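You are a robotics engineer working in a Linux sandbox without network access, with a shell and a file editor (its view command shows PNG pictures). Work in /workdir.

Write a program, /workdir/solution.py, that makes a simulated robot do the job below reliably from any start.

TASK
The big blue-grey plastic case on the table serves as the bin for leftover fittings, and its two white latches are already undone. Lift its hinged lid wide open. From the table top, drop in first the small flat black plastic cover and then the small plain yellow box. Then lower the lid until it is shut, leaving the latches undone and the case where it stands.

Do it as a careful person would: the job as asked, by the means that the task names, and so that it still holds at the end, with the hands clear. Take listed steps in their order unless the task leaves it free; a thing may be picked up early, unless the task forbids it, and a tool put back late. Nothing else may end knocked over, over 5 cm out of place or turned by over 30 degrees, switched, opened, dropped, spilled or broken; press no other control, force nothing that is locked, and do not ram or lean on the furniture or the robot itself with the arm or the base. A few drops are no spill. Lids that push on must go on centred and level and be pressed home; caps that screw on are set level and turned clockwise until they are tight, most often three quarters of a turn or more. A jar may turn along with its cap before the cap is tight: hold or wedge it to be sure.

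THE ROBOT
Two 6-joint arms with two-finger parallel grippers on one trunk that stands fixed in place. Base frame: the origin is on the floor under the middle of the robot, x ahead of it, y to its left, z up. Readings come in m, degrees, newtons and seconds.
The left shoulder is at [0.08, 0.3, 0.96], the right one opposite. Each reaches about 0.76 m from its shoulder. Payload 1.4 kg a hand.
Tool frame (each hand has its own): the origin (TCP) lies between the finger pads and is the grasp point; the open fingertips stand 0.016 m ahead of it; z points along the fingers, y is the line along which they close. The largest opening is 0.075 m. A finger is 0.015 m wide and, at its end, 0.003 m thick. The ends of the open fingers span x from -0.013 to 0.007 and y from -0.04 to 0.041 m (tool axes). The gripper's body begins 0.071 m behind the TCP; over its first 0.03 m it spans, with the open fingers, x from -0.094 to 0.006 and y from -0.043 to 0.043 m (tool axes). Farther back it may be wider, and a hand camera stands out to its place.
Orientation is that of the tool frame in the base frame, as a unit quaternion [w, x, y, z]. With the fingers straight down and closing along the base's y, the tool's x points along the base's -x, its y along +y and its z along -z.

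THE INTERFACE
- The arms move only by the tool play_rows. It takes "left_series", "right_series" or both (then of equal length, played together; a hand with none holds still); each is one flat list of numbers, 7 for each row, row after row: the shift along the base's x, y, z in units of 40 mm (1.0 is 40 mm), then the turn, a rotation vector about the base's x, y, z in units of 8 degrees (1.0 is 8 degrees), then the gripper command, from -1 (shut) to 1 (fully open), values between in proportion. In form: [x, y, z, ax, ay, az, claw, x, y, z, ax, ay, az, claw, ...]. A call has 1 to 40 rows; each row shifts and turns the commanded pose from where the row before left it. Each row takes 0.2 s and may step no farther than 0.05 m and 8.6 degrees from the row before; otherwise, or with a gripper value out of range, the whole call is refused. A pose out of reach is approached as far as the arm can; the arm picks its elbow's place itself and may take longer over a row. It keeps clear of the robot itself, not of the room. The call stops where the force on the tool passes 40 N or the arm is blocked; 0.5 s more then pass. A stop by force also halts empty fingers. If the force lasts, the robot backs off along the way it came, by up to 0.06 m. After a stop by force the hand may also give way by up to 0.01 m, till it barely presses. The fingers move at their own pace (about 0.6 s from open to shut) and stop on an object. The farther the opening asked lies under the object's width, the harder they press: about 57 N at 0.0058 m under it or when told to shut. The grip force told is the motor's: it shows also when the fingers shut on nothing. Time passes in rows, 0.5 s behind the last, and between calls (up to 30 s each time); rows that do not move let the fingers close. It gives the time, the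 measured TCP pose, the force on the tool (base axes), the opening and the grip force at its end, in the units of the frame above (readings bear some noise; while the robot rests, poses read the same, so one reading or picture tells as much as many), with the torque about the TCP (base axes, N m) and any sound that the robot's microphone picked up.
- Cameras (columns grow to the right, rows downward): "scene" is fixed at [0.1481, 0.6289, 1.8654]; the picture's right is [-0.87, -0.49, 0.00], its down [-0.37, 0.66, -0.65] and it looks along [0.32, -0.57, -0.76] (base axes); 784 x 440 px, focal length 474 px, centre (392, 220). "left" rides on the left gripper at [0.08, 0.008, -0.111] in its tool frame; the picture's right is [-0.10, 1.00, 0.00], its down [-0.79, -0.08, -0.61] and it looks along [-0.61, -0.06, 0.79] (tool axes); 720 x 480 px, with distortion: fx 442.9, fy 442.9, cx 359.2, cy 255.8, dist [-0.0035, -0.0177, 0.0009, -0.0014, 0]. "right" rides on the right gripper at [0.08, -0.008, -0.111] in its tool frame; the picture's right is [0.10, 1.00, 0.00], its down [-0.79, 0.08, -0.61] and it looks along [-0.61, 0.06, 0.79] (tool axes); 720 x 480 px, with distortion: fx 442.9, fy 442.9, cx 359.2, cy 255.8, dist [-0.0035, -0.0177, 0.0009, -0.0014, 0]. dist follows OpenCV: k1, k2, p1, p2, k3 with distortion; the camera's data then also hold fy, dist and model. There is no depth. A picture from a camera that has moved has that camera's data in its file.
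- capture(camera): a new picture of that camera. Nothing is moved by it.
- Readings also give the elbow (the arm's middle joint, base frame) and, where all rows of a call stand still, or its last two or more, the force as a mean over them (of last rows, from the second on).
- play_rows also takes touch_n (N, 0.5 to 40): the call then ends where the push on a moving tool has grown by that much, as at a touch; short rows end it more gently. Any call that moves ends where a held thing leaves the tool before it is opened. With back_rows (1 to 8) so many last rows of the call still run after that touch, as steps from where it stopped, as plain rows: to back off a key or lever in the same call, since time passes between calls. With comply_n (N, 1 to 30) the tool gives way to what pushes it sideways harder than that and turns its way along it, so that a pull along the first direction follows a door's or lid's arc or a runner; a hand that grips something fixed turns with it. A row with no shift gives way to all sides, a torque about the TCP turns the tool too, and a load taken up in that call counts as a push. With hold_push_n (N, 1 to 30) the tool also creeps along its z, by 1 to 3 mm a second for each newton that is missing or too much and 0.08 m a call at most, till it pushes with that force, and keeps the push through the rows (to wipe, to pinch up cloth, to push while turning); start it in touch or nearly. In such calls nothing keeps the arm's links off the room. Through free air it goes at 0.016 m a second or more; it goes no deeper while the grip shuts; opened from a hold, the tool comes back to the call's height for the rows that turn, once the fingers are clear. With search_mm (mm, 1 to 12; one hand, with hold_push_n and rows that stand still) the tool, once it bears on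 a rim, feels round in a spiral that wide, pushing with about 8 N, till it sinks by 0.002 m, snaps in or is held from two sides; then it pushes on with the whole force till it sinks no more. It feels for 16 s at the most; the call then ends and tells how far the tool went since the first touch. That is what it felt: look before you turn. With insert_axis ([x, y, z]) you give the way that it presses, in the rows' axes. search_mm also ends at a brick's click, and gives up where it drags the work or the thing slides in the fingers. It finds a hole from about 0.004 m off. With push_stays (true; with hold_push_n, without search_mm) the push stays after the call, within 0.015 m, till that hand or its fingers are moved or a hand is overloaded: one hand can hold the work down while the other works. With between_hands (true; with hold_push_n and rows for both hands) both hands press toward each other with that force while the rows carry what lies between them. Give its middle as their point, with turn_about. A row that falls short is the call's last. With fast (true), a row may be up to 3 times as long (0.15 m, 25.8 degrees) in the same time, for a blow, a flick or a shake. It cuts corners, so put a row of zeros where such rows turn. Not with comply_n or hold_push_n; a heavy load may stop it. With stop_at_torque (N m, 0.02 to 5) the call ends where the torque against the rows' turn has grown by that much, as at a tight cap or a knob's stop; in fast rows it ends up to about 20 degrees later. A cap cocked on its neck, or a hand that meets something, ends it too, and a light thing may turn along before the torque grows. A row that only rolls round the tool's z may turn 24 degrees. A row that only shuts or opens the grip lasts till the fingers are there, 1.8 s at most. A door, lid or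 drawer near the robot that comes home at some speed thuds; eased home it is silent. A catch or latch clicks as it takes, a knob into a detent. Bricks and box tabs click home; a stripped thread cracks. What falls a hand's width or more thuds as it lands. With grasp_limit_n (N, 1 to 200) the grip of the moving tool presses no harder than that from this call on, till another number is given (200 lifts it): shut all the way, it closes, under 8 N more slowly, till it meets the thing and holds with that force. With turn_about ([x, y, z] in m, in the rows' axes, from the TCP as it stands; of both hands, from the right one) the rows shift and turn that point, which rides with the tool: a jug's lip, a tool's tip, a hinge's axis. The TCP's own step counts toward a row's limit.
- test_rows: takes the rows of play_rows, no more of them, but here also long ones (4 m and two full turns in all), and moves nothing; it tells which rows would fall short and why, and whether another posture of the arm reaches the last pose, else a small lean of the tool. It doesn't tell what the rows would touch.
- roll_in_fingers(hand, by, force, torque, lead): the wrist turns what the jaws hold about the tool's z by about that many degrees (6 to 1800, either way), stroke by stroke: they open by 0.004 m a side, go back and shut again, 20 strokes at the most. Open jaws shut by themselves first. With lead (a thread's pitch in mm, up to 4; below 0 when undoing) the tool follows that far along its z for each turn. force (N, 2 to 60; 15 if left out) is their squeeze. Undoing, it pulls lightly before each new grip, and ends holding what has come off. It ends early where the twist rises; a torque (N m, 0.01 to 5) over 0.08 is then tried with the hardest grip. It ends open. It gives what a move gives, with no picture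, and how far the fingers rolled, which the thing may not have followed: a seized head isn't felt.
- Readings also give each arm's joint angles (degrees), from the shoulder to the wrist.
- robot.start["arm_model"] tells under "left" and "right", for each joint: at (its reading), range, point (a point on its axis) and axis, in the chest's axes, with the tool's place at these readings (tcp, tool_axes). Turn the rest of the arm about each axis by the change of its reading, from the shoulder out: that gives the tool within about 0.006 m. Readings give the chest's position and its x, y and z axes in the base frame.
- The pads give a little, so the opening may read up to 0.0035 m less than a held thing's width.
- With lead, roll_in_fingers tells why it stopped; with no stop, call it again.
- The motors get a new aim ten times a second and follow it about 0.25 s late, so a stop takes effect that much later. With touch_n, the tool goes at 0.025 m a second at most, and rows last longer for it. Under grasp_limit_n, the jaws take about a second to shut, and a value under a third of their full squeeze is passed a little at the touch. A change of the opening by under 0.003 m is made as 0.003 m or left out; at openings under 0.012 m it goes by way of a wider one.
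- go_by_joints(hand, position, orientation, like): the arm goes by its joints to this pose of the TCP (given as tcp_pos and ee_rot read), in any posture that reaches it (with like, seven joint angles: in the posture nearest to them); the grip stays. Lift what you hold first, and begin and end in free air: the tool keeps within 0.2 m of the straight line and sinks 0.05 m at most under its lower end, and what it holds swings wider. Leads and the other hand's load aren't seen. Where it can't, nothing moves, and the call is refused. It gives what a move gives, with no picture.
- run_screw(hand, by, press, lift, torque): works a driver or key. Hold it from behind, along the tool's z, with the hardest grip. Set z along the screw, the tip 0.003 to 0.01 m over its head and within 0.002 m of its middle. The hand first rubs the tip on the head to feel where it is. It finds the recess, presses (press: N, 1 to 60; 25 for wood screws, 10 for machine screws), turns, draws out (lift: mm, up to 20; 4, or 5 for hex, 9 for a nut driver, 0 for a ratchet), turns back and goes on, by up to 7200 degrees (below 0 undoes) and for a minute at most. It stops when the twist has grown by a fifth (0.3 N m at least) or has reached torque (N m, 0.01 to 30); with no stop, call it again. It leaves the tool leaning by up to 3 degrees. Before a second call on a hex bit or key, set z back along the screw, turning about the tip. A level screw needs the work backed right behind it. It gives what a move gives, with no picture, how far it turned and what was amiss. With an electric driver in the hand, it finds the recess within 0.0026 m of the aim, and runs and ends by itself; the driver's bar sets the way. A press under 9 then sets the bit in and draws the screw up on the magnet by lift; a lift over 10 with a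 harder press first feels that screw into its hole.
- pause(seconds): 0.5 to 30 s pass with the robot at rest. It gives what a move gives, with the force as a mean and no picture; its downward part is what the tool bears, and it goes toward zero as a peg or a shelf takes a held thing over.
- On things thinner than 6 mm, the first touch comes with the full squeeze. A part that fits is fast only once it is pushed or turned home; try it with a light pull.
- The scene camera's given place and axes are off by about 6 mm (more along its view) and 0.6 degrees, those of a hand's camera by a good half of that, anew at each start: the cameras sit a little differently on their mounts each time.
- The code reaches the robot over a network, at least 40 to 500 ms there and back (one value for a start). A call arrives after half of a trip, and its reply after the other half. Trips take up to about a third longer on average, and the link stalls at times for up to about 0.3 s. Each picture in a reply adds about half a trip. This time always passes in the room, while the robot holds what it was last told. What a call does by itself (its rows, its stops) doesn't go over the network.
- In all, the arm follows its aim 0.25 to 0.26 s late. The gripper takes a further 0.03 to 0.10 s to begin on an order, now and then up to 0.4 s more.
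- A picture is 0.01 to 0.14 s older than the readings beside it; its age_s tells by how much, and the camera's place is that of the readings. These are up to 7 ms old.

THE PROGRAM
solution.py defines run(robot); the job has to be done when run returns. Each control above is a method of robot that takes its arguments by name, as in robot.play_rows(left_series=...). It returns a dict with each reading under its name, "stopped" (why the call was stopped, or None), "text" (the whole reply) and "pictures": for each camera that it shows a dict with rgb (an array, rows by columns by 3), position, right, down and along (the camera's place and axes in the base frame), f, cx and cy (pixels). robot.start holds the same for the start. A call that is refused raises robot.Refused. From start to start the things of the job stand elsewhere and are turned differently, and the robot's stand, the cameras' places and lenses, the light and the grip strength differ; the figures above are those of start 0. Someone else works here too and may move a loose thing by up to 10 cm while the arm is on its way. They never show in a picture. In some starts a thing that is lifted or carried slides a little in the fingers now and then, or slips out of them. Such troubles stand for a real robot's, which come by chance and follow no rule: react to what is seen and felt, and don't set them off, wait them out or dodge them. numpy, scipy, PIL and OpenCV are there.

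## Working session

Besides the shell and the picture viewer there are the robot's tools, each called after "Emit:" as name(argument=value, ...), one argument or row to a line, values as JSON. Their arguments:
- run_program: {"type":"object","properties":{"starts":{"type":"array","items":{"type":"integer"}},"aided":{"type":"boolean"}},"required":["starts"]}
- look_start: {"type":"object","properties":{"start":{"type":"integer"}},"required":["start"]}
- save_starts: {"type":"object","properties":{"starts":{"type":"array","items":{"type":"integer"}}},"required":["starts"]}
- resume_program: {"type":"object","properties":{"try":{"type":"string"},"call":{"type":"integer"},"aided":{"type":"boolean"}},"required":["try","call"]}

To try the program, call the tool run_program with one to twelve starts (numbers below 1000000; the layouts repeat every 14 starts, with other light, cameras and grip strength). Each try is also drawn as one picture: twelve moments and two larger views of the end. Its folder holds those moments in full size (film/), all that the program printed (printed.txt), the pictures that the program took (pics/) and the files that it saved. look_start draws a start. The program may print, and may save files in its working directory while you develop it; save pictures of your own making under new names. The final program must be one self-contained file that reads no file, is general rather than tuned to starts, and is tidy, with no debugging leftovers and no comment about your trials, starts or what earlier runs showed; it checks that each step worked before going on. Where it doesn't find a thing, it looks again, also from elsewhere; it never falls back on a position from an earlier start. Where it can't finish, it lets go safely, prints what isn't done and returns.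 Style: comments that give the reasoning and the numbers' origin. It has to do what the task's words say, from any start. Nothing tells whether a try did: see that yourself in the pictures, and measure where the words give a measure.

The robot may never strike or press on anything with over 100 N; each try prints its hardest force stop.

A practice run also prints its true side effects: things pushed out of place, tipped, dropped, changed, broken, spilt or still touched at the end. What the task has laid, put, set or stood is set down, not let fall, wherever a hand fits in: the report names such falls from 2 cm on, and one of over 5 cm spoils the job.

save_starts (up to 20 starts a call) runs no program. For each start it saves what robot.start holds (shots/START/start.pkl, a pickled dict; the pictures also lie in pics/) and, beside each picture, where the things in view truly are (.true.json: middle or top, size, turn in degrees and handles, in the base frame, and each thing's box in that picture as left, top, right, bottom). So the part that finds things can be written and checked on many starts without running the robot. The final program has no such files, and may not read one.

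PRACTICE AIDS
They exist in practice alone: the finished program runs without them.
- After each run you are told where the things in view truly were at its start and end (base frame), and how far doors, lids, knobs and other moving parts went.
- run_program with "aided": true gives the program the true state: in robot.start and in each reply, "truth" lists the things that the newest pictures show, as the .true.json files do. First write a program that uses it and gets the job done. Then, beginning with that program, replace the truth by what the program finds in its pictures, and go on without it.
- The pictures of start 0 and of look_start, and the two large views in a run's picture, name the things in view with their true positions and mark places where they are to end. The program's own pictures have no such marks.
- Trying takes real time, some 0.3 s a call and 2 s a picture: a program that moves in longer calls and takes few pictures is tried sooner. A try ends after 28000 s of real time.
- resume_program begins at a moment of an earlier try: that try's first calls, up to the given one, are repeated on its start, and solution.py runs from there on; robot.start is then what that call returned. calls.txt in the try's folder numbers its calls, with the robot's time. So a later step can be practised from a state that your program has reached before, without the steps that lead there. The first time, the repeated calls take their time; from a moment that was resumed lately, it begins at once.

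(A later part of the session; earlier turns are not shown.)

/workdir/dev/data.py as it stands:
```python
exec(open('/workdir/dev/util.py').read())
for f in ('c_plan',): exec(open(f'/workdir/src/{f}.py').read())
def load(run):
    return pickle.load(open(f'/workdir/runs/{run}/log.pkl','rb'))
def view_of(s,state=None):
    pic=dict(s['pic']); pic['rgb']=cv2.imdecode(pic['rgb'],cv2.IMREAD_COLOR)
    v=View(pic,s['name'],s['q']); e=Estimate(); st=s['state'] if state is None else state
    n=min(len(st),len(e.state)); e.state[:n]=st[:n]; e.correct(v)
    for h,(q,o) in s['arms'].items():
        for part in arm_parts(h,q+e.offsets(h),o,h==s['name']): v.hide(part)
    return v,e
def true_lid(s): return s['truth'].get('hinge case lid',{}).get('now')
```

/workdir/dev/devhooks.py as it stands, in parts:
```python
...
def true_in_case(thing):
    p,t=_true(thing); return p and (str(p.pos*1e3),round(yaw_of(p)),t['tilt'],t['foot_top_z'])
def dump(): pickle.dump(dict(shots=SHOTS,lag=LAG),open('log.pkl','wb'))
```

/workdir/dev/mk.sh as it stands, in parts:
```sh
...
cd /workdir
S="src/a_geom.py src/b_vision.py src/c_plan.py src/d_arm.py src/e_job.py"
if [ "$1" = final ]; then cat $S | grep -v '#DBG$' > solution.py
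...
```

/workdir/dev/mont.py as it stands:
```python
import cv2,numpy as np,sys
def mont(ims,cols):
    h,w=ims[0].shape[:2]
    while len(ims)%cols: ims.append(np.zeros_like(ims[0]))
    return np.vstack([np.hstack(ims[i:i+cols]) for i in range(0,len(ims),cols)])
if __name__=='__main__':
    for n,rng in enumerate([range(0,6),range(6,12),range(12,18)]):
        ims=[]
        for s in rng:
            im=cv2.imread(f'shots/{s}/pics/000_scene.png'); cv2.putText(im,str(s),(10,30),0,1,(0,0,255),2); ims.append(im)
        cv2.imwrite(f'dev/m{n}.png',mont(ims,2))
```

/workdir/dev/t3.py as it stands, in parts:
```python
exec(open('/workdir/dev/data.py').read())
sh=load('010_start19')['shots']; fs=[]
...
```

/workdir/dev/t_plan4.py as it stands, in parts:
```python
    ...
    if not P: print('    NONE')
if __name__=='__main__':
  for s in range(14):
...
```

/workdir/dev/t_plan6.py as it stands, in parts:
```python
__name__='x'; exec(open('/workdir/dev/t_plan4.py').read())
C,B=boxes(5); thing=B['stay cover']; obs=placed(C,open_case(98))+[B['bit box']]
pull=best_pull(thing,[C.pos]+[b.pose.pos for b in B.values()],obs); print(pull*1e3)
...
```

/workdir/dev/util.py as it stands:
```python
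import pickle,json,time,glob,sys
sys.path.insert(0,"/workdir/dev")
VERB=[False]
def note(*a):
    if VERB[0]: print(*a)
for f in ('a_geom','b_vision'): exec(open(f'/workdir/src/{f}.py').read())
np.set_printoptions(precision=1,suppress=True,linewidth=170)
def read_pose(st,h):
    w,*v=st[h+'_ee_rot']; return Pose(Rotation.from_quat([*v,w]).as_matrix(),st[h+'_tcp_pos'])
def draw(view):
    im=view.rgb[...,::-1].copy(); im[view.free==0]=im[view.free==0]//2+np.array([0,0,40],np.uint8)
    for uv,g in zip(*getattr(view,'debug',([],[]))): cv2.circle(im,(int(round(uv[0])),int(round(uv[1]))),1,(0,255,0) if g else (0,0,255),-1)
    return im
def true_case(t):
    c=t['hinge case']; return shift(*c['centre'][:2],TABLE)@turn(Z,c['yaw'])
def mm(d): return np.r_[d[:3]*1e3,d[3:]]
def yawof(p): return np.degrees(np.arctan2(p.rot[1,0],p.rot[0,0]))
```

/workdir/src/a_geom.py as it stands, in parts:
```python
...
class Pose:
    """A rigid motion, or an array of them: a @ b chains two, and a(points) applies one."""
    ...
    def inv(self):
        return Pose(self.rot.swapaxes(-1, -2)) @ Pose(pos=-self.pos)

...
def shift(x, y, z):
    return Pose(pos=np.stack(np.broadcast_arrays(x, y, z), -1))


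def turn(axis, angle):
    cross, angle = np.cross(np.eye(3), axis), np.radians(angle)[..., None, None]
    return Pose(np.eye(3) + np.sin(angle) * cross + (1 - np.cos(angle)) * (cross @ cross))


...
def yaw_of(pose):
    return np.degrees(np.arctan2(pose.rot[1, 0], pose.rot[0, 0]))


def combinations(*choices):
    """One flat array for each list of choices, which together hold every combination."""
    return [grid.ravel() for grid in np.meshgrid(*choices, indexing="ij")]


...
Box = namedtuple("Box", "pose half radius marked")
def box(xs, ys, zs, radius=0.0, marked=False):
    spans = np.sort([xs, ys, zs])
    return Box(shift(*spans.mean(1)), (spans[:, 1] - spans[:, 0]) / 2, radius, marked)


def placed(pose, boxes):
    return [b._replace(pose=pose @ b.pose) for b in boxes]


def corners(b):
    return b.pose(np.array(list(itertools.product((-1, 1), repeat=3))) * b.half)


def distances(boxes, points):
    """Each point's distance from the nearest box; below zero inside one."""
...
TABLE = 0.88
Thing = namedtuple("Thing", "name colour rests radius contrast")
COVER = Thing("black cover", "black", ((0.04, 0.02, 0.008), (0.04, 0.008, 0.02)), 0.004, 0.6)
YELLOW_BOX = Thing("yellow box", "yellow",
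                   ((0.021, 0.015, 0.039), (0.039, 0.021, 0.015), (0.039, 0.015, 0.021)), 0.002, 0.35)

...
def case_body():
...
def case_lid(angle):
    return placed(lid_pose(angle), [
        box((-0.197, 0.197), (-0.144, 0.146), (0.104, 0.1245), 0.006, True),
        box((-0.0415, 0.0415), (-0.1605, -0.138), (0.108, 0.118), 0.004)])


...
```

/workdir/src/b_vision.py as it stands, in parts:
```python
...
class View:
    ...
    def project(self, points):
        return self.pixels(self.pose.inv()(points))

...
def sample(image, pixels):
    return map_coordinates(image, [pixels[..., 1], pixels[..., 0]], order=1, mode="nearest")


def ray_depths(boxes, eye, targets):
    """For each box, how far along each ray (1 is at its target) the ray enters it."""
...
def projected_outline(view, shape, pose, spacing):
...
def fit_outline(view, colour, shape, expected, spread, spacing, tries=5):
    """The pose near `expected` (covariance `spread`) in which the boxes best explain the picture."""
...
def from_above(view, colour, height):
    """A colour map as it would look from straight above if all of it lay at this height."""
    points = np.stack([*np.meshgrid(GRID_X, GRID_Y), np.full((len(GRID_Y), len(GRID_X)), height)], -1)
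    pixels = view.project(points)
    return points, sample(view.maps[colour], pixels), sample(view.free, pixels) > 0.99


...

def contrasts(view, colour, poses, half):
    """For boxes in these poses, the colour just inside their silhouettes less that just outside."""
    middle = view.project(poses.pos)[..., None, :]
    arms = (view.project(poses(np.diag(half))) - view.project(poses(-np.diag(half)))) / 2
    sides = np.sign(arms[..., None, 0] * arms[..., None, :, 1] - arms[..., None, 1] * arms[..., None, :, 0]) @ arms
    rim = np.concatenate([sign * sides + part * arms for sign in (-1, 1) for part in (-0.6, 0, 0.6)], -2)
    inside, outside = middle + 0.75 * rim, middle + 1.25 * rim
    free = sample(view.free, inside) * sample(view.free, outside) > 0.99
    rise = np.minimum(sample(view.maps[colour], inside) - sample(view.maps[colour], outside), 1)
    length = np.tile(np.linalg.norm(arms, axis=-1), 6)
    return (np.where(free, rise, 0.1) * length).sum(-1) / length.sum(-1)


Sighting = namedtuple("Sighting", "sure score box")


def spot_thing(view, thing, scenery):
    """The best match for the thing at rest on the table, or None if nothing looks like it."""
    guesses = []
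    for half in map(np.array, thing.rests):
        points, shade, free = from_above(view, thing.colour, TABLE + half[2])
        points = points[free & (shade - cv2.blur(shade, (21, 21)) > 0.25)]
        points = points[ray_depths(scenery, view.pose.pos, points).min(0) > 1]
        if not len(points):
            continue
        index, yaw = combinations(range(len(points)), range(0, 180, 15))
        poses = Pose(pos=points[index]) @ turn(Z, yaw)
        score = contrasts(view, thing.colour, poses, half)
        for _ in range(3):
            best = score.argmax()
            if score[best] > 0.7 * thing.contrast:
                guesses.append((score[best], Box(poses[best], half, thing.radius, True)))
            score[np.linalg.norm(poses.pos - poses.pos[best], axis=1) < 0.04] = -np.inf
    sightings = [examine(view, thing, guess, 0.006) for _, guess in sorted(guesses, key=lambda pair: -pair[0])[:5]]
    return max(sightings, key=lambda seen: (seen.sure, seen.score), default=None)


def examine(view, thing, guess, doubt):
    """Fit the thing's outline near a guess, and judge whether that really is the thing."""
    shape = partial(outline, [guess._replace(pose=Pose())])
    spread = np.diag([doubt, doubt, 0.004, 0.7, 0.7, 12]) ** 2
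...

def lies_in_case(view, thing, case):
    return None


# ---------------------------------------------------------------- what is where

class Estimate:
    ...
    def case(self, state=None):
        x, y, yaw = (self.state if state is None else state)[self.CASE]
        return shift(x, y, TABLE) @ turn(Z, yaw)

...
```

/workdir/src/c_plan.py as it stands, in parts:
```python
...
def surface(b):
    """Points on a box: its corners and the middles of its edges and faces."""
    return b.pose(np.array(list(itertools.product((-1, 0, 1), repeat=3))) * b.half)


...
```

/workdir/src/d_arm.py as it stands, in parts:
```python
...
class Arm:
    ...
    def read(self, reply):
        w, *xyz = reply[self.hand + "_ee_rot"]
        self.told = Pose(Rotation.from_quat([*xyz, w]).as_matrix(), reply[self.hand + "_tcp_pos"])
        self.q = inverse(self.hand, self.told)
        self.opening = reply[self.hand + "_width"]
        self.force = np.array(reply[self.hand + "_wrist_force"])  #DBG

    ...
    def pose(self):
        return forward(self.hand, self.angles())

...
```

View /workdir/dev/z.png

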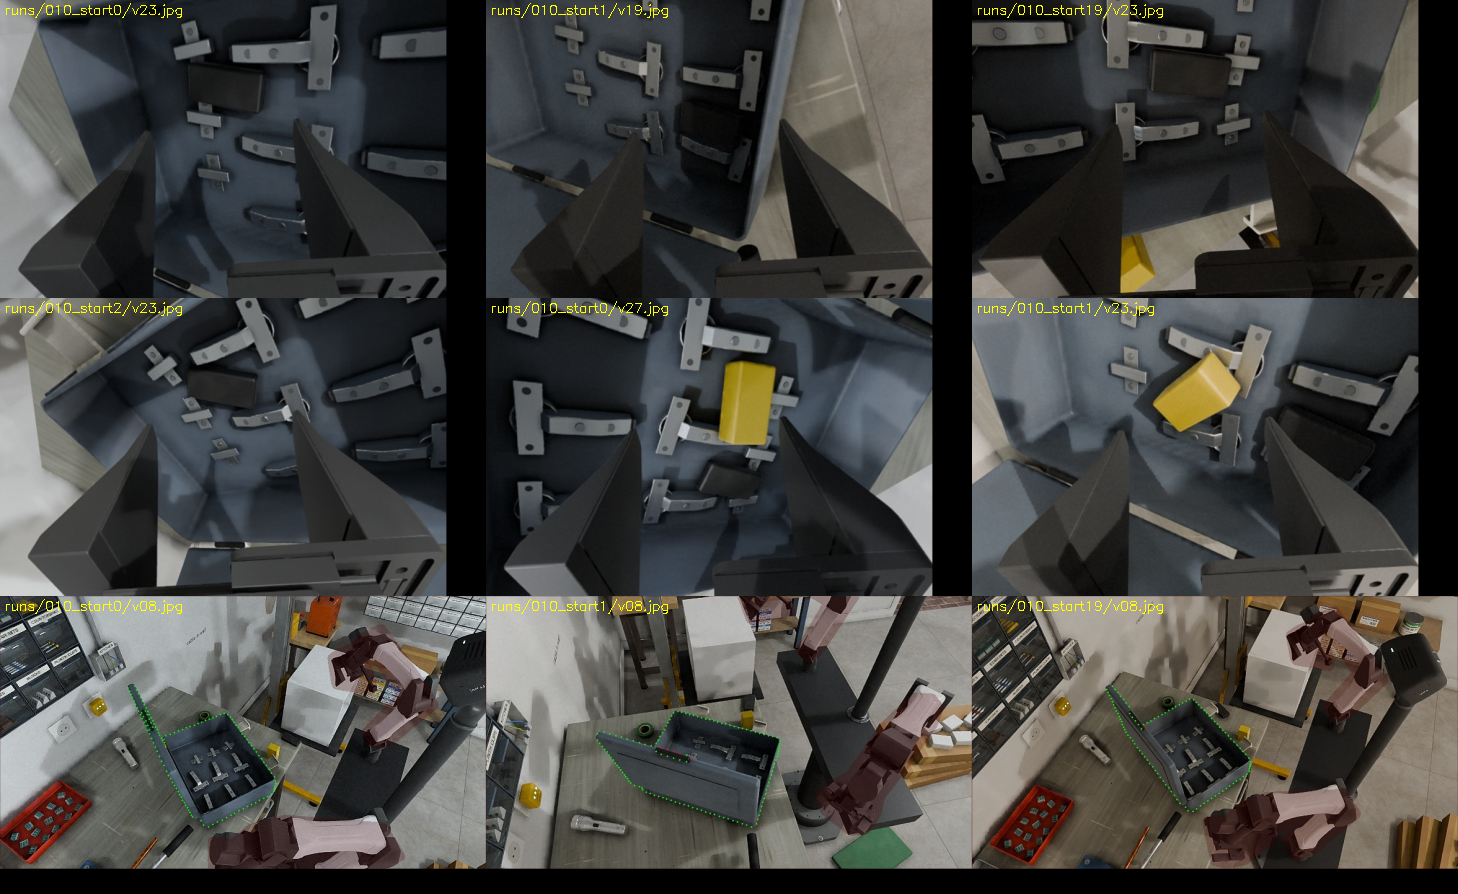

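```bash
cd /workdir; cat > dev/t_cov.py <<'E'
exec(open('/workdir/dev/data.py').read())
import os
def cases(runs=('007','008','009','010')):
    for d in sorted(glob.glob('/workdir/runs/*')):
        run=os.path.basename(d)
        if run[:3] not in runs or not os.path.exists(d+'/log.pkl'): continue
        S=load(run)['shots']
        for i,s in enumerate(S):
            if s['name']=='scene' or s['lid']<80: continue
            st=S[min(i+1,len(S)-1)]['state']
            yield run,i+1,s,st
def true_box(s,e,thing):
    t=s['truth'].get({'black':'stay cover','yellow':'bit box'}[thing.colour])
    if not t: return None
    p=e.case()@true_case(s['truth']).inv()@shift(*t['centre'])@turn(Z,t['yaw'])
    ont=abs(t['foot_top_z'][0]-0.88)<0.001 and t['tilt'] in (0,180)
    return Box(p,np.array(t['size'])/2,thing.radius,True),ont
if __name__=='__main__':
    from mont import mont
    ims=[]
    for run,i,s,st in cases():
        v,e=view_of(s,st); b,ont=true_box(s,e,COVER)
        px=v.project(corners(b)); vis=(sample(v.free,px)>0.99).mean()
        if ont and vis>0.9 and len(ims)<24:
            seen=examine(v,COVER,b,0.006)
            c=px.mean(0).astype(int); r=int(np.ptp(px,axis=0).max()/2+15)
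            k=300/(2*r)
            M=np.array([[k,0,150-k*c[0]],[0,k,150-k*c[1]]])
            im=cv2.warpAffine(np.clip(v.rgb[...,::-1]*1.5,0,255).astype(np.uint8),M,(300,300),flags=cv2.INTER_CUBIC)
            for uv,g in zip(*v.debug): cv2.circle(im,tuple(np.round(M@[*uv,1]).astype(int)),1,(0,255,0) if g else (0,0,255),-1)
            cv2.putText(im,f'{run} {i}',(4,14),0,0.45,(0,255,255),1); ims.append(im)
    cv2.imwrite('/workdir/dev/z.png',mont(ims,6))
E
time python3 dev/t_cov.py
```

```text
real	0m6.249s
user	0m6.231s
sys	0m0.343s
```

View /workdir/dev/z.png

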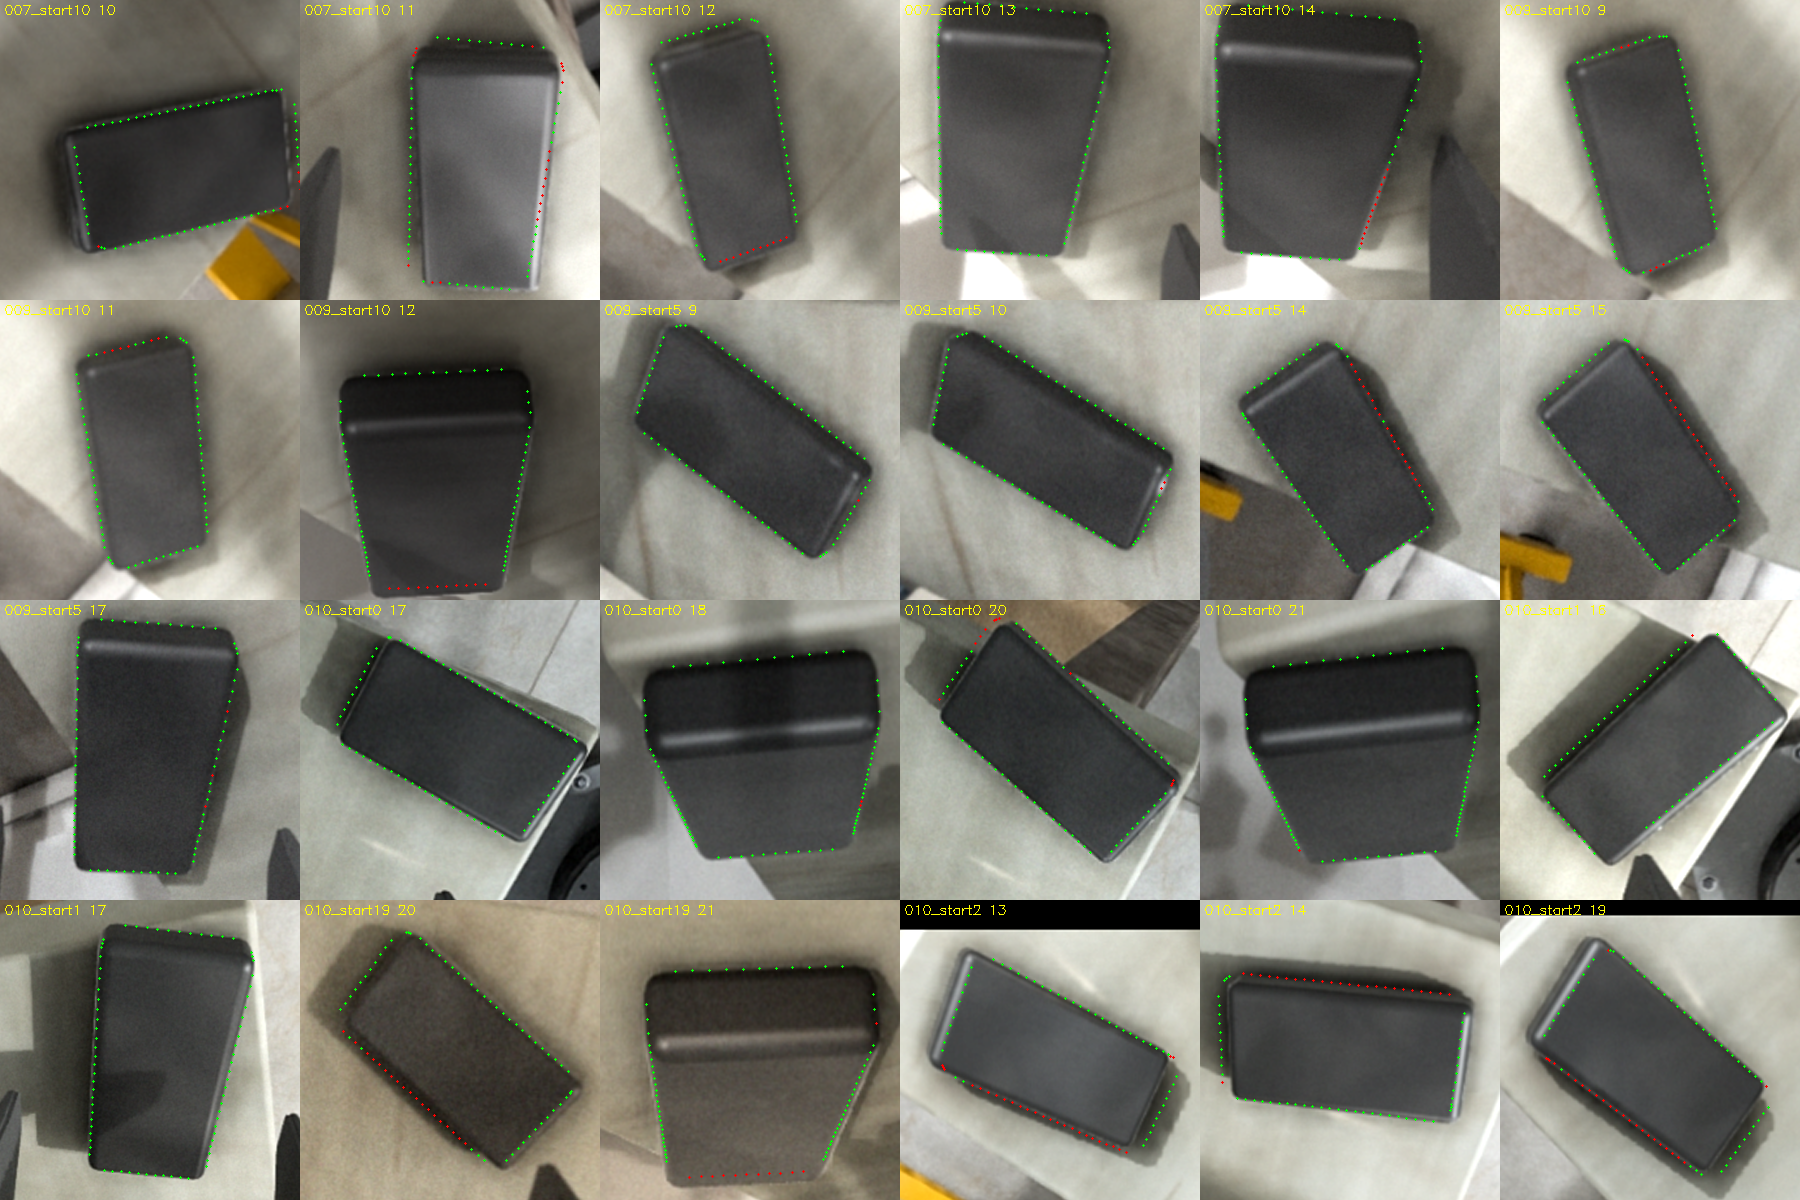

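```bash
cd /workdir; python3 - <<'E'
import re
p='src/b_vision.py'; s=open(p).read()
old=s[s.index('def contrasts('):s.index('def lies_in_case')]
new='''def contrasts(view, colour, poses, half):
    """For boxes in these poses, the colour just inside their silhouettes less that just outside.

    Returns its mean all round, and its value on the weakest of the long sides."""
    middle = view.project(poses.pos)[..., None, None, :]
    arms = (view.project(poses(np.diag(half))) - view.project(poses(-np.diag(half)))) / 2
    sides = np.sign(arms[..., None, 0] * arms[..., None, :, 1] - arms[..., None, 1] * arms[..., None, :, 0]) @ arms
    sides, arms = np.concatenate([sides, -sides], -2), np.concatenate([arms, arms], -2)
    rim = np.stack([sides + part * arms for part in (-0.6, 0, 0.6)], -2)
    inside, outside = middle + 0.75 * rim, middle + 1.25 * rim
    free = sample(view.free, inside) * sample(view.free, outside) > 0.99
    rise = np.minimum(sample(view.maps[colour], inside) - sample(view.maps[colour], outside), 1)
    rise, length = np.where(free, rise, 0.1).mean(-1), np.linalg.norm(arms, axis=-1)
    long = length >= np.median(length, -1, keepdims=True)
    return (rise * length).sum(-1) / length.sum(-1), np.where(long, rise, 1).min(-1)


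Sighting = namedtuple("Sighting", "mean weakest whole box")


def spot_thing(view, thing, scenery):
    """The best match for the thing at rest on the table, or None if nothing looks like it."""
    guesses = []
    for half in map(np.array, thing.rests):
        points, shade, free = from_above(view, thing.colour, TABLE + half[2])
        points = points[free & (shade - cv2.blur(shade, (21, 21)) > 0.25)]
        points = points[ray_depths(scenery, view.pose.pos, points).min(0) > 1]
        if not len(points):
            continue
        index, yaw = combinations(range(len(points)), range(0, 180, 15))
        poses = Pose(pos=points[index]) @ turn(Z, yaw)
        score = sum(contrasts(view, thing.colour, poses, half))
        for _ in range(3):
            best = score.argmax()
            if score[best] > 0.7 * thing.contrast:
                guesses.append((score[best], Box(poses[best], half, thing.radius, True)))
            score[np.linalg.norm(poses.pos - poses.pos[best], axis=1) < 0.04] = -np.inf
    sightings = [examine(view, thing, guess, 0.006) for _, guess in sorted(guesses, key=lambda pair: -pair[0])[:5]]
    return sightings


def examine(view, thing, guess, doubt):
    """Fit the thing's outline near a guess, and judge whether that really is the thing."""
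    shape = partial(outline, [guess._replace(pose=Pose())])
    spread = np.diag([doubt, doubt, 0.004, 0.7, 0.7, 12]) ** 2
    fit = fit_outline(view, thing.colour, shape, guess.pose, spread, 0.003)
    whole = fit.matches / len(projected_outline(view, shape, fit.pose, 0.003)[0])
    mean, weakest = contrasts(view, thing.colour, fit.pose, guess.half)
    view.fits = getattr(view, "fits", []) + [(whole + mean, view.debug)]  #DBG
    return Sighting(mean, weakest, whole, guess._replace(pose=Pose(pos=fit.pose.pos) @ turn(Z, yaw_of(fit.pose))))


'''
open(p,'w').write(s.replace(old,new))
E
cat > dev/t_cov2.py <<'E'
exec(open('/workdir/dev/t_cov.py').read().replace("__name__=='__main__'","False"))
from multiprocessing import Pool
def one(a):
    run,i,s,st=a; out=[]
    v,e=view_of(s,st)
    scenery=placed(e.case(),case_body()+case_lid(s['lid']))
    for thing in (COVER,YELLOW_BOX):
        b,ont=true_box(s,e,thing)
        px=v.project(surface(b)); vis=((sample(v.free,px)>0.99)&(ray_depths(scenery,v.pose.pos,surface(b)).min(0)>1)).mean()
        for seen in spot_thing(v,thing,scenery):
            err=seen.box.pose.pos-b.pose.pos
            out.append(dict(run=run,i=i,thing=thing.colour,ont=ont,vis=vis,err=err,right=abs(seen.box.half[2]-b.half[2])<1e-3,seen=tuple(seen[:3]),half=seen.box.half,pos=e.case().inv()(seen.box.pose.pos),dist=np.linalg.norm(v.pose.pos-b.pose.pos),px=v.project(corners(seen.box))))
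        out.append(dict(run=run,i=i,thing=thing.colour,ont=ont,vis=vis,err=None))
    return out
if __name__=='__main__':
    cv2.setNumThreads(1)
    with Pool(2) as p: R=sum(p.map(one,list(cases())),[])
    pickle.dump(R,open('/workdir/dev/cov.pkl','wb')); print(len(R))
E
export OMP_NUM_THREADS=1 OPENBLAS_NUM_THREADS=1; time python3 dev/t_cov2.py
cat > dev/t_cov3.py <<'E'
import pickle,numpy as np
import matplotlib
E
python3 -c "import matplotlib; print(matplotlib.__version__)"
```

```text
1234
real	1m6.911s
user	2m9.291s
sys	0m1.091s
Traceback (most recent call last):
  File "<string>", line 1, in <module>
    import matplotlib; print(matplotlib.__version__)
    ^^^^^^^^^^^^^^^^^
ModuleNotFoundError: No module named 'matplotlib'
```

```bash
cd /workdir; cat > dev/t_cov3.py <<'E'
import pickle,numpy as np,sys
np.set_printoptions(precision=2,suppress=True,linewidth=170)
R=pickle.load(open('/workdir/dev/cov.pkl','rb'))
for col in sys.argv[1:]:
    print('=====',col)
    V=[r for r in R if r['thing']==col and r['err'] is None and r['ont'] and r['vis']>0.85]
    C=[r for r in R if r['thing']==col and r['err'] is not None]
    true=lambda r: r['ont'] and np.linalg.norm(r['err'])<0.012 and r['right']
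    print('true, best per view')
    rows=[]
    for v in V:
        c=[r for r in C if r['run']==v['run'] and r['i']==v['i'] and true(r)]
        if not c: rows.append((-1,f"{v['run']} {v['i']} vis {v['vis']:.2f} MISSED")); continue
        r=max(c,key=lambda r:sum(r['seen']))
        rows.append((sum(r['seen']),f"{v['run']} {v['i']} vis {v['vis']:.2f} d {r['dist']:.2f} {np.array(r['seen'])} {np.round(r['err']*1e3)}"))
    print(len(rows)); [print(x[1]) for x in sorted(rows)[:16]]
    print('false')
    F=sorted([r for r in C if not true(r)],key=lambda r:-sum(r['seen']))
    for r in F[:22]: print(r['run'],r['i'],np.array(r['seen']),r['half']*1e3,'pos',np.round(r['pos']*1e3),'err',np.round(r['err']*1e3),r['ont'])
E
python3 dev/t_cov3.py black yellow
```

```text
===== black
true, best per view
36
007_start10 10 vis 1.00 MISSED
010_start3 15 vis 1.00 d 0.20 [0.73 0.12 0.86] [3. 6. 8.]
010_start0 21 vis 1.00 d 0.19 [0.81 0.32 0.82] [-1.  4.  3.]
007_start10 9 vis 0.89 d 0.32 [0.83 0.65 0.51] [ 0. -7.  0.]
010_start19 16 vis 0.85 d 0.36 [0.81 0.4  0.8 ] [-2. -3.  2.]
007_start10 11 vis 1.00 d 0.18 [0.71 0.46 0.86] [-7. -7.  2.]
010_start1 17 vis 1.00 d 0.18 [0.78 0.25 1.  ] [-4. -0.  2.]
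010_start19 21 vis 1.00 d 0.20 [0.74 0.45 0.86] [ 2. -1.  5.]
007_start10 14 vis 0.89 d 0.15 [0.78 0.49 0.83] [-9. -7. -1.]
009_start5 14 vis 1.00 d 0.30 [0.8  0.59 0.74] [-4. -3.  2.]
010_start0 17 vis 1.00 d 0.29 [0.83 0.38 0.97] [ 1. -5.  2.]
010_start0 18 vis 1.00 d 0.19 [0.72 0.56 0.93] [-0.  3.  3.]
009_start5 15 vis 1.00 d 0.30 [0.81 0.7  0.71] [-4. -3.  0.]
009_start10 12 vis 1.00 d 0.20 [0.82 0.59 0.86] [ 2. -7.  5.]
010_start19 19 vis 0.85 d 0.17 [0.86 0.68 0.79] [-3. -2.  4.]
009_start5 16 vis 0.96 d 0.34 [0.86 0.7  0.78] [-1. -3.  2.]
false
009_start5 24 [0.74 0.7  0.87] [40.  8. 20.] pos [ 200. -352.   18.] err [  30. -482.   -3.] False
010_start0 19 [0.89 0.68 0.72] [40. 20.  8.] pos [311. -62.  10.] err [423.  95.   2.] True
010_start3 22 [0.7  0.69 0.8 ] [40.  8. 20.] pos [ 192. -357.   20.] err [ -55. -429.    0.] False
010_start4 22 [0.72 0.63 0.82] [40.  8. 20.] pos [ 191. -361.   21.] err [  51. -475.   -6.] False
007_start10 10 [0.75 0.48 0.92] [40. 20.  8.] pos [  76. -298.    7.] err [  6. -14.  -1.] True
010_start1 24 [0.73 0.59 0.82] [40.  8. 20.] pos [ 209. -342.   20.] err [  88. -507.   -1.] False
009_start10 19 [0.7  0.65 0.79] [40.  8. 20.] pos [ 202. -349.   20.] err [  22. -467.   -9.] False
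010_start0 13 [0.81 0.64 0.64] [40.  8. 20.] pos [ 290. -395.   20.] err [ 238. -190.   12.] True
010_start19 28 [0.7  0.59 0.8 ] [40.  8. 20.] pos [ 199. -353.   20.] err [ -12. -360.    2.] False
007_start10 18 [0.88 0.76 0.43] [40.  8. 20.] pos [ -58. -151.   20.] err [ -62. -174.   -3.] False
010_start1 24 [0.68 0.57 0.75] [40. 20.  8.] pos [154. 571.   9.] err [491. 314. -12.] False
010_start2 28 [0.72 0.48 0.76] [40.  8. 20.] pos [ 201. -347.   23.] err [  -6. -343.   10.] False
010_start4 17 [0.83 0.7  0.43] [40.  8. 20.] pos [-238.  -61.   20.] err [-170.   -1.   -7.] False
007_start10 18 [0.84 0.75 0.36] [40. 20.  8.] pos [ -56. -146.    8.] err [ -57. -170.  -15.] False
010_start19 12 [0.88 0.3  0.76] [40.  8. 20.] pos [-188.  242.   22.] err [-19. 577.  14.] True
010_start3 12 [0.91 0.5  0.49] [40.  8. 20.] pos [-196.  254.   21.] err [115. 613.  13.] True
010_start2 24 [0.76 0.74 0.39] [40. 20.  8.] pos [ -53. -143.    7.] err [-120.  -38.   -6.] False
009_start10 15 [0.8  0.63 0.46] [40.  8. 20.] pos [ -54. -151.   21.] err [ -97. -166.   -8.] False
010_start19 13 [0.71 0.36 0.82] [40.  8. 20.] pos [255. 268.  20.] err [375. 375.  12.] True
010_start3 22 [0.77 0.47 0.59] [40.  8. 20.] pos [ 289. -260.   20.] err [  78. -396.    0.] False
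010_start2 24 [0.72 0.65 0.45] [40.  8. 20.] pos [ -45. -151.   20.] err [-117.  -48.    7.] False
010_start4 19 [0.69 0.54 0.58] [40. 20.  8.] pos [ -19. -156.    8.] err [ -28. -192.  -19.] False
===== yellow
true, best per view
39
010_start19 10 vis 1.00 d 0.27 [0.56 0.01 0.52] [ 5.  4. -1.]
010_start0 18 vis 0.85 d 0.23 [0.63 0.1  0.44] [10.  6.  2.]
010_start2 20 vis 0.89 d 0.31 [0.6  0.1  0.57] [4. 3. 3.]
009_start10 15 vis 1.00 d 0.26 [0.38 0.16 0.81] [-2.  1. -2.]
009_start5 10 vis 0.96 d 0.29 [0.67 0.32 0.47] [5. 5. 2.]
007_start10 18 vis 1.00 d 0.27 [0.37 0.2  0.95] [-7.  2. -2.]
009_start5 9 vis 1.00 d 0.28 [0.67 0.28 0.61] [-2.  4. -1.]
007_start10 10 vis 0.89 d 0.25 [0.63 0.4  0.7 ] [ 1. -6.  2.]
010_start4 10 vis 1.00 d 0.26 [0.69 0.43 0.97] [-1. -2.  1.]
009_start10 10 vis 1.00 d 0.28 [0.82 0.5  0.85] [ 3. -4. -1.]
010_start19 24 vis 1.00 d 0.26 [0.75 0.45 1.  ] [-6.  1.  4.]
010_start0 10 vis 1.00 d 0.26 [0.77 0.54 0.9 ] [ 0. -2.  0.]
010_start2 14 vis 0.89 d 0.30 [0.79 0.7  0.78] [ 1. -1.  1.]
007_start10 9 vis 1.00 d 0.24 [0.76 0.62 0.9 ] [-1. -8. -1.]
010_start0 24 vis 1.00 d 0.26 [0.79 0.5  1.  ] [-1. -2.  1.]
007_start10 19 vis 0.89 d 0.21 [0.94 0.82 0.55] [-1. -3. -0.]
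false
010_start1 16 [1.   1.   0.59] [21. 15. 39.] pos [ -59. -215.   30.] err [ 2. 13. -9.] True
010_start0 17 [0.9  0.63 0.59] [39. 21. 15.] pos [ -65. -209.   17.] err [ -1.  21. -22.] True
010_start3 14 [0.89 0.7  0.46] [39. 21. 15.] pos [ -56. -208.   17.] err [  8.  18. -22.] True
010_start2 24 [0.8  0.71 0.48] [39. 21. 15.] pos [ -49. -218.   13.] err [  9.   5. -26.] True
010_start1 16 [0.86 0.52 0.46] [39. 21. 15.] pos [ -67. -205.    9.] err [ -0.  26. -30.] True
010_start2 14 [0.8  0.38 0.62] [39. 21. 15.] pos [ -63. -206.   16.] err [  3.  23. -23.] True
010_start1 16 [0.77 0.42 0.56] [39. 21. 15.] pos [ -66. -209.   17.] err [ -1.  22. -22.] True
009_start10 10 [0.7  0.5  0.48] [39. 21. 15.] pos [ -36. -231.   13.] err [ 13. -12. -26.] True
010_start19 24 [0.69 0.58 0.39] [39. 21. 15.] pos [ -46. -218.   13.] err [ 11.   4. -26.] True
010_start0 10 [0.78 0.5  0.38] [39. 21. 15.] pos [ -49. -219.   13.] err [  8.   5. -26.] True
010_start3 14 [0.78 0.52 0.34] [39. 15. 21.] pos [ -53. -212.   21.] err [  8.  13. -18.] True
010_start4 14 [0.77 0.26 0.62] [39. 21. 15.] pos [ -63. -210.   19.] err [  1.  20. -20.] True
010_start2 25 [0.75 0.33 0.54] [39. 15. 21.] pos [ -58. -204.   21.] err [  8.  22. -18.] True
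010_start3 19 [0.82 0.26 0.54] [39. 21. 15.] pos [ -61. -211.   18.] err [  2.  18. -21.] True
009_start5 9 [0.59 0.35 0.64] [39. 21. 15.] pos [ -67. -207.   14.] err [ -1.  24. -25.] True
010_start4 14 [0.72 0.35 0.48] [39. 15. 21.] pos [ -59. -204.   21.] err [  7.  22. -18.] True
010_start19 25 [0.74 0.33 0.47] [39. 15. 21.] pos [ -63. -203.   22.] err [  4.  26. -17.] True
010_start2 16 [0.79 0.22 0.52] [39. 21. 15.] pos [ -26. -200.   19.] err [ 37.   9. -20.] True
010_start0 25 [0.75 0.33 0.44] [39. 15. 21.] pos [ -59. -204.   20.] err [  7.  23. -19.] True
009_start5 10 [0.7  0.33 0.45] [39. 15. 21.] pos [ -57. -203.   22.] err [  9.  23. -17.] True
007_start10 19 [0.76 0.22 0.48] [39. 21. 15.] pos [ -43. -250.   18.] err [ -2. -25. -21.] True
010_start4 19 [0.72 0.17 0.54] [39. 15. 21.] pos [ -58. -207.   25.] err [  7.  20. -14.] True
```

```bash
cd /workdir; cat > dev/t_cov4.py <<'E'
exec(open('/workdir/dev/data.py').read())
from mont import mont
R=pickle.load(open('/workdir/dev/cov.pkl','rb')); col=sys.argv[1]
C=[r for r in R if r['thing']==col and r['err'] is not None]
true=lambda r: r['ont'] and np.linalg.norm(r['err'])<0.012 and r['right']
F=sorted([r for r in C if not true(r)],key=lambda r:-sum(r['seen']))[:12]
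ims=[]
for r in F:
    v,e=view_of(load(r['run'])['shots'][r['i']-1]); im=v.rgb[...,::-1].copy()
    cv2.polylines(im,[cv2.convexHull(r['px'].astype(np.int32))],True,(0,255,0),1)
    im=cv2.resize(im,None,fx=0.6,fy=0.6,interpolation=cv2.INTER_AREA)
    cv2.putText(im,f"{r['run']} {r['i']}",(4,14),0,0.45,(0,255,255),1); ims.append(im)
cv2.imwrite('/workdir/dev/z.png',mont(ims,4))
E
python3 dev/t_cov4.py black
```

```text
(no output)
```

View /workdir/dev/z.png

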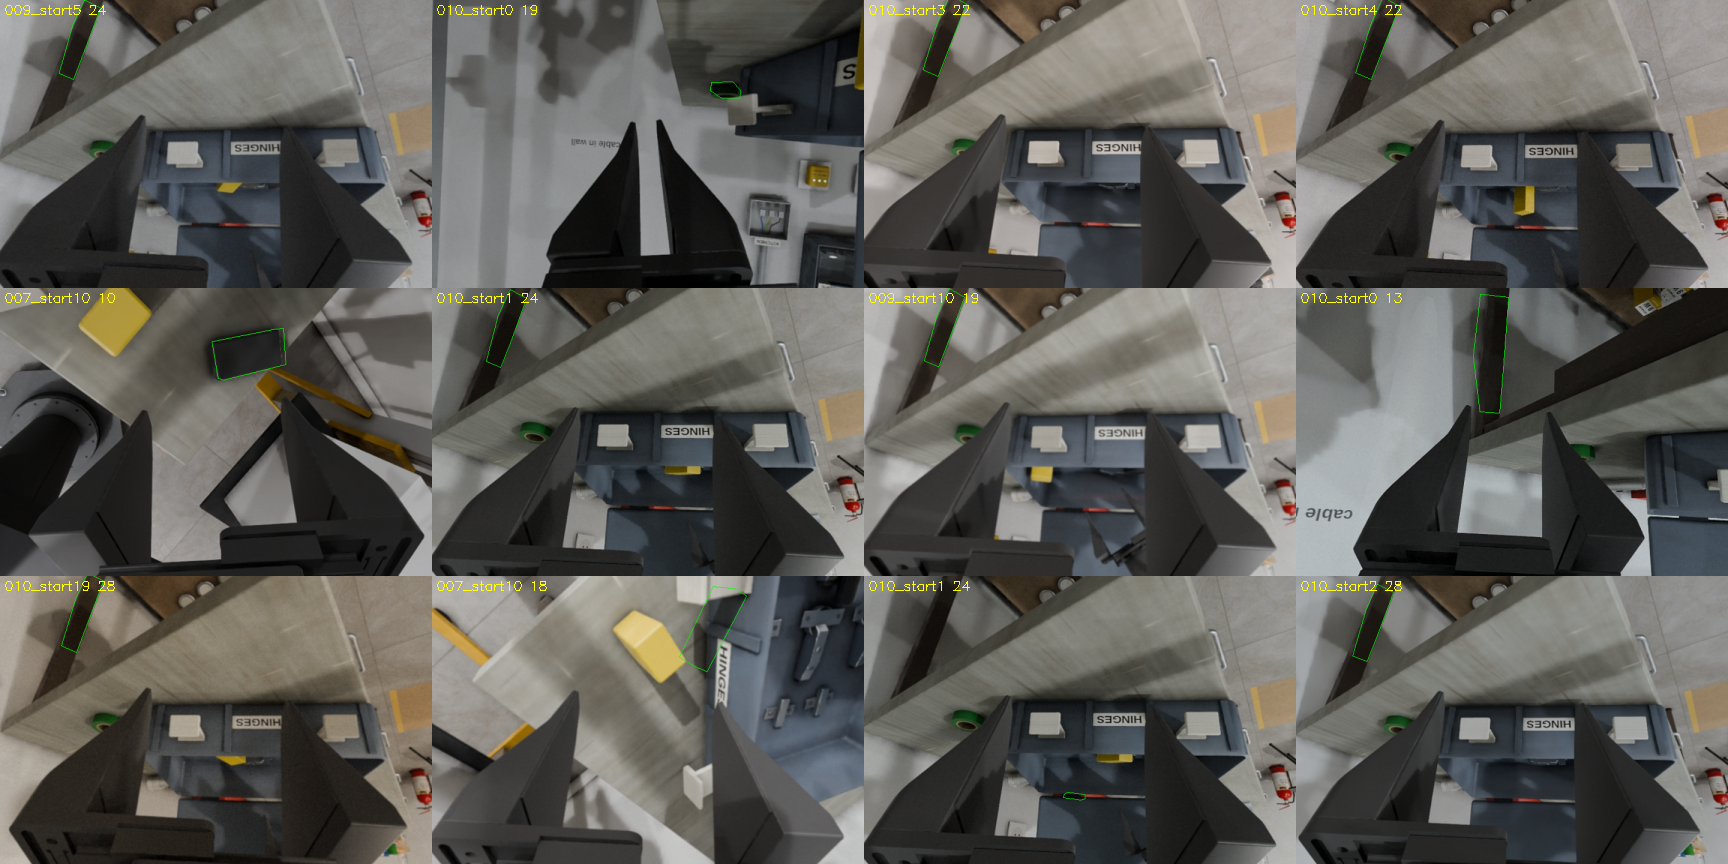

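```bash
cd /workdir; python3 - <<'E'
p='src/b_vision.py'; s=open(p).read()
old=s[s.index('def contrasts('):s.index('# ---------------------------------------------------------------- what is where')]
new='''def contrasts(view, thing, poses, half):
    """For boxes in these poses, how much more the thing's colour shows just inside their
    six-sided silhouettes than just outside: the mean all round, and on the weakest side."""
    middle = view.project(poses.pos)[..., None, None, :]
    arms = (view.project(poses(np.diag(half))) - view.project(poses(-np.diag(half)))) / 2
    sides = np.sign(arms[..., None, 0] * arms[..., None, :, 1] - arms[..., None, 1] * arms[..., None, :, 0]) @ arms
    sides, arms = np.concatenate([sides, -sides], -2), np.concatenate([arms, arms], -2)
    rim = np.stack([sides + part * arms for part in (-0.6, 0, 0.6)], -2)
    inside, outside = middle + 0.75 * rim, middle + 1.25 * rim
    free = sample(view.free, inside) * sample(view.free, outside) > 0.99
    rise = sample(view.maps[thing.colour], inside) - sample(view.maps[thing.colour], outside)
    rise, length = (np.minimum(rise / thing.contrast, 1) * free).mean(-1), np.linalg.norm(arms, axis=-1)
    return (rise * length).sum(-1) / length.sum(-1), rise.min(-1)


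Sighting = namedtuple("Sighting", "mean weakest whole box")


def spot_thing(view, thing, scenery):
    """The best match for the thing at rest on the table, or None if nothing looks like it."""
    guesses = []
    for half in map(np.array, thing.rests):
        points, shade, free = from_above(view, thing.colour, TABLE + half[2])
        points = points[free & (shade - cv2.blur(shade, (21, 21)) > 0.25)]
        points = points[(ray_depths(scenery, view.pose.pos, points).min(0) > 1)
                        & (distances(scenery, points) > half[1])
                        & (np.linalg.norm(points - view.pose.pos, axis=1) < 0.45)]
        if not len(points):
            continue
        index, yaw = combinations(range(len(points)), range(0, 180, 15))
        poses = Pose(pos=points[index]) @ turn(Z, yaw)
        mean, weakest = contrasts(view, thing, poses, half)
        score = np.where(mean > 0.5, mean + weakest / 2, 0)
        for _ in range(3):
            best = score.argmax()
            if score[best] > 0:
                guesses.append((score[best], Box(poses[best], half, thing.radius, True)))
            score[np.linalg.norm(poses.pos - poses.pos[best], axis=1) < 0.04] = 0
    sightings = [examine(view, thing, guess, 0.006) for _, guess in sorted(guesses, key=lambda pair: -pair[0])[:5]]
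    return sightings


def examine(view, thing, guess, doubt):
    """Fit the thing's outline near a guess, and judge whether that really is the thing."""
    shape = partial(outline, [guess._replace(pose=Pose())])
    spread = np.diag([doubt, doubt, 0.004, 0.7, 0.7, 12]) ** 2
    fit = fit_outline(view, thing.colour, shape, guess.pose, spread, 0.003)
    whole = fit.matches / len(projected_outline(view, shape, fit.pose, 0.003)[0])
    mean, weakest = contrasts(view, thing, fit.pose, guess.half)
    view.fits = getattr(view, "fits", []) + [(whole + mean, view.debug)]  #DBG
    return Sighting(mean, weakest, whole, guess._replace(pose=Pose(pos=fit.pose.pos) @ turn(Z, yaw_of(fit.pose))))


'''
open(p,'w').write(s.replace(old,new))
p='src/a_geom.py'; s=open(p).read()
s=s.replace('0.004, 0.6)','0.003, 0.7)').replace('0.002, 0.35)','0.002, 0.5)')
open(p,'w').write(s)
E
export OMP_NUM_THREADS=1 OPENBLAS_NUM_THREADS=1; time python3 dev/t_cov2.py; python3 dev/t_cov3.py black yellow | awk 'NR<=33 || (NR>=42 && NR<=68)'
```

```text
936
===== black
true, best per view
36
007_start10 10 vis 1.00 MISSED
010_start19 21 vis 1.00 d 0.20 [ 0.75 -0.63  0.82] [ 4. -2.  4.]
010_start0 17 vis 1.00 d 0.29 [ 0.88 -0.35  0.95] [ 1. -5.  1.]
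010_start3 15 vis 1.00 d 0.20 [ 0.75 -0.02  0.86] [6. 5. 7.]
009_start10 12 vis 1.00 d 0.20 [0.86 0.06 0.85] [ 4. -8.  4.]
010_start3 14 vis 1.00 d 0.29 [0.98 0.   0.88] [ 2. -2. -6.]
010_start19 16 vis 0.85 d 0.36 [0.79 0.33 0.79] [-1. -3.  1.]
007_start10 11 vis 1.00 d 0.18 [0.78 0.47 0.71] [-7. -5. -0.]
010_start0 21 vis 1.00 d 0.19 [0.84 0.35 0.78] [1. 4. 3.]
010_start19 20 vis 1.00 d 0.28 [0.93 0.33 0.73] [-1. -0.  1.]
010_start1 17 vis 1.00 d 0.18 [0.78 0.25 1.  ] [-3.  0.  1.]
010_start0 18 vis 1.00 d 0.19 [0.77 0.41 0.91] [1. 3. 3.]
007_start10 14 vis 0.89 d 0.15 [0.85 0.52 0.83] [-8. -8. -2.]
007_start10 9 vis 0.89 d 0.32 [0.85 0.67 0.71] [ 1. -7.  3.]
009_start5 14 vis 1.00 d 0.30 [0.87 0.61 0.77] [-3. -4. -1.]
009_start5 16 vis 0.96 d 0.34 [0.85 0.67 0.76] [-1. -3.  2.]
false
007_start10 10 [0.85 0.67 0.9 ] [40. 20.  8.] pos [  77. -298.    6.] err [  6. -15.  -2.] True
010_start0 18 [0.81 0.56 0.74] [40.  8. 20.] pos [ -17. -216.   22.] err [ 64. 119.  14.] True
010_start4 18 [0.86 0.65 0.58] [40. 20.  8.] pos [-100. -332.    6.] err [-186. -305.  -21.] False
009_start5 10 [0.88 0.66 0.47] [40.  8. 20.] pos [ 125. -260.   21.] err [ -5. -14.  13.] True
009_start5 21 [0.83 0.64 0.54] [40.  8. 20.] pos [ -17. -164.   18.] err [ -61. -210.   -3.] False
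010_start3 12 [0.92 0.37 0.71] [40.  8. 20.] pos [-196.  251.   22.] err [113. 611.  14.] True
007_start10 18 [0.84 0.68 0.47] [40.  8. 20.] pos [ -60. -152.   20.] err [ -64. -174.   -3.] False
010_start1 16 [0.77 0.48 0.71] [40.  8. 20.] pos [  -5. -334.   21.] err [25. -6. 13.] True
009_start10 15 [0.86 0.67 0.44] [40.  8. 20.] pos [ -55. -151.   21.] err [ -98. -165.   -8.] False
009_start5 11 [0.96 0.67 0.31] [40.  8. 20.] pos [ 112. -256.   20.] err [-14.  -5.  12.] True
010_start1 20 [0.82 0.48 0.64] [40. 20.  8.] pos [ 116. -366.   10.] err [  -4. -482.  -11.] False
009_start10 19 [0.81 0.42 0.65] [40.  8. 20.] pos [ 232. -318.   18.] err [  64. -455.  -11.] False
010_start3 15 [0.71 0.67 0.47] [40.  8. 20.] pos [   0. -348.   23.] err [-25.  -4.  15.] True
010_start2 10 [0.79 0.51 0.44] [40. 20.  8.] pos [-126. -326.    8.] err [-98.  58.  -0.] True
===== yellow
true, best per view
39
010_start0 18 vis 0.85 d 0.23 [0.6  0.   0.47] [1. 2. 2.]
010_start2 20 vis 0.89 d 0.31 [0.64 0.   0.66] [ 0. -1.  0.]
010_start2 14 vis 0.89 d 0.30 [0.77 0.   0.77] [ 0. -2.  2.]
009_start5 10 vis 0.96 d 0.29 [0.81 0.33 0.47] [ 5.  6. -0.]
009_start5 9 vis 1.00 d 0.28 [0.82 0.   0.91] [-1.  1. -1.]
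009_start10 15 vis 1.00 d 0.26 [0.75 0.33 0.84] [-3.  1. -1.]
007_start10 18 vis 1.00 d 0.27 [0.73 0.42 0.96] [-8.  1.  0.]
007_start10 10 vis 0.89 d 0.25 [0.85 0.67 0.7 ] [ 1. -6.  2.]
007_start10 19 vis 0.89 d 0.21 [0.97 0.7  0.78] [ 1. -5. -5.]
010_start4 10 vis 1.00 d 0.26 [0.92 0.63 0.97] [-1. -2.  2.]
009_start10 16 vis 0.89 d 0.20 [0.96 0.7  0.9 ] [ 1. -4.  2.]
010_start19 10 vis 1.00 d 0.27 [0.95 0.7  0.98] [-4. -2.  5.]
010_start3 19 vis 1.00 d 0.20 [0.96 0.83 0.98] [-2. -3.  2.]
010_start0 24 vis 1.00 d 0.26 [0.98 0.85 1.  ] [-1. -2.  1.]
007_start10 20 vis 0.85 d 0.15 [1.   1.   0.83] [-1. -6. -4.]
009_start10 10 vis 1.00 d 0.28 [0.99 0.97 0.91] [ 2. -4. -0.]
false
010_start2 16 [1.   1.   0.73] [21. 15. 39.] pos [ -41. -215.   30.] err [17.  4. -9.] True
010_start0 17 [0.91 0.67 0.59] [39. 21. 15.] pos [ -65. -209.   17.] err [ -1.  21. -22.] True
010_start1 16 [0.86 0.65 0.56] [39. 21. 15.] pos [ -66. -209.   17.] err [ -1.  22. -22.] True
010_start3 14 [0.83 0.67 0.32] [39. 15. 21.] pos [ -54. -210.   20.] err [  9.  15. -19.] True
010_start4 14 [0.84 0.33 0.62] [39. 21. 15.] pos [ -63. -210.   19.] err [  1.  20. -20.] True
010_start19 24 [0.77 0.4  0.62] [39. 15. 21.] pos [ -43. -221.   24.] err [ 12.   0. -15.] True
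real	0m50.564s
user	1m35.319s
sys	0m0.714s
```

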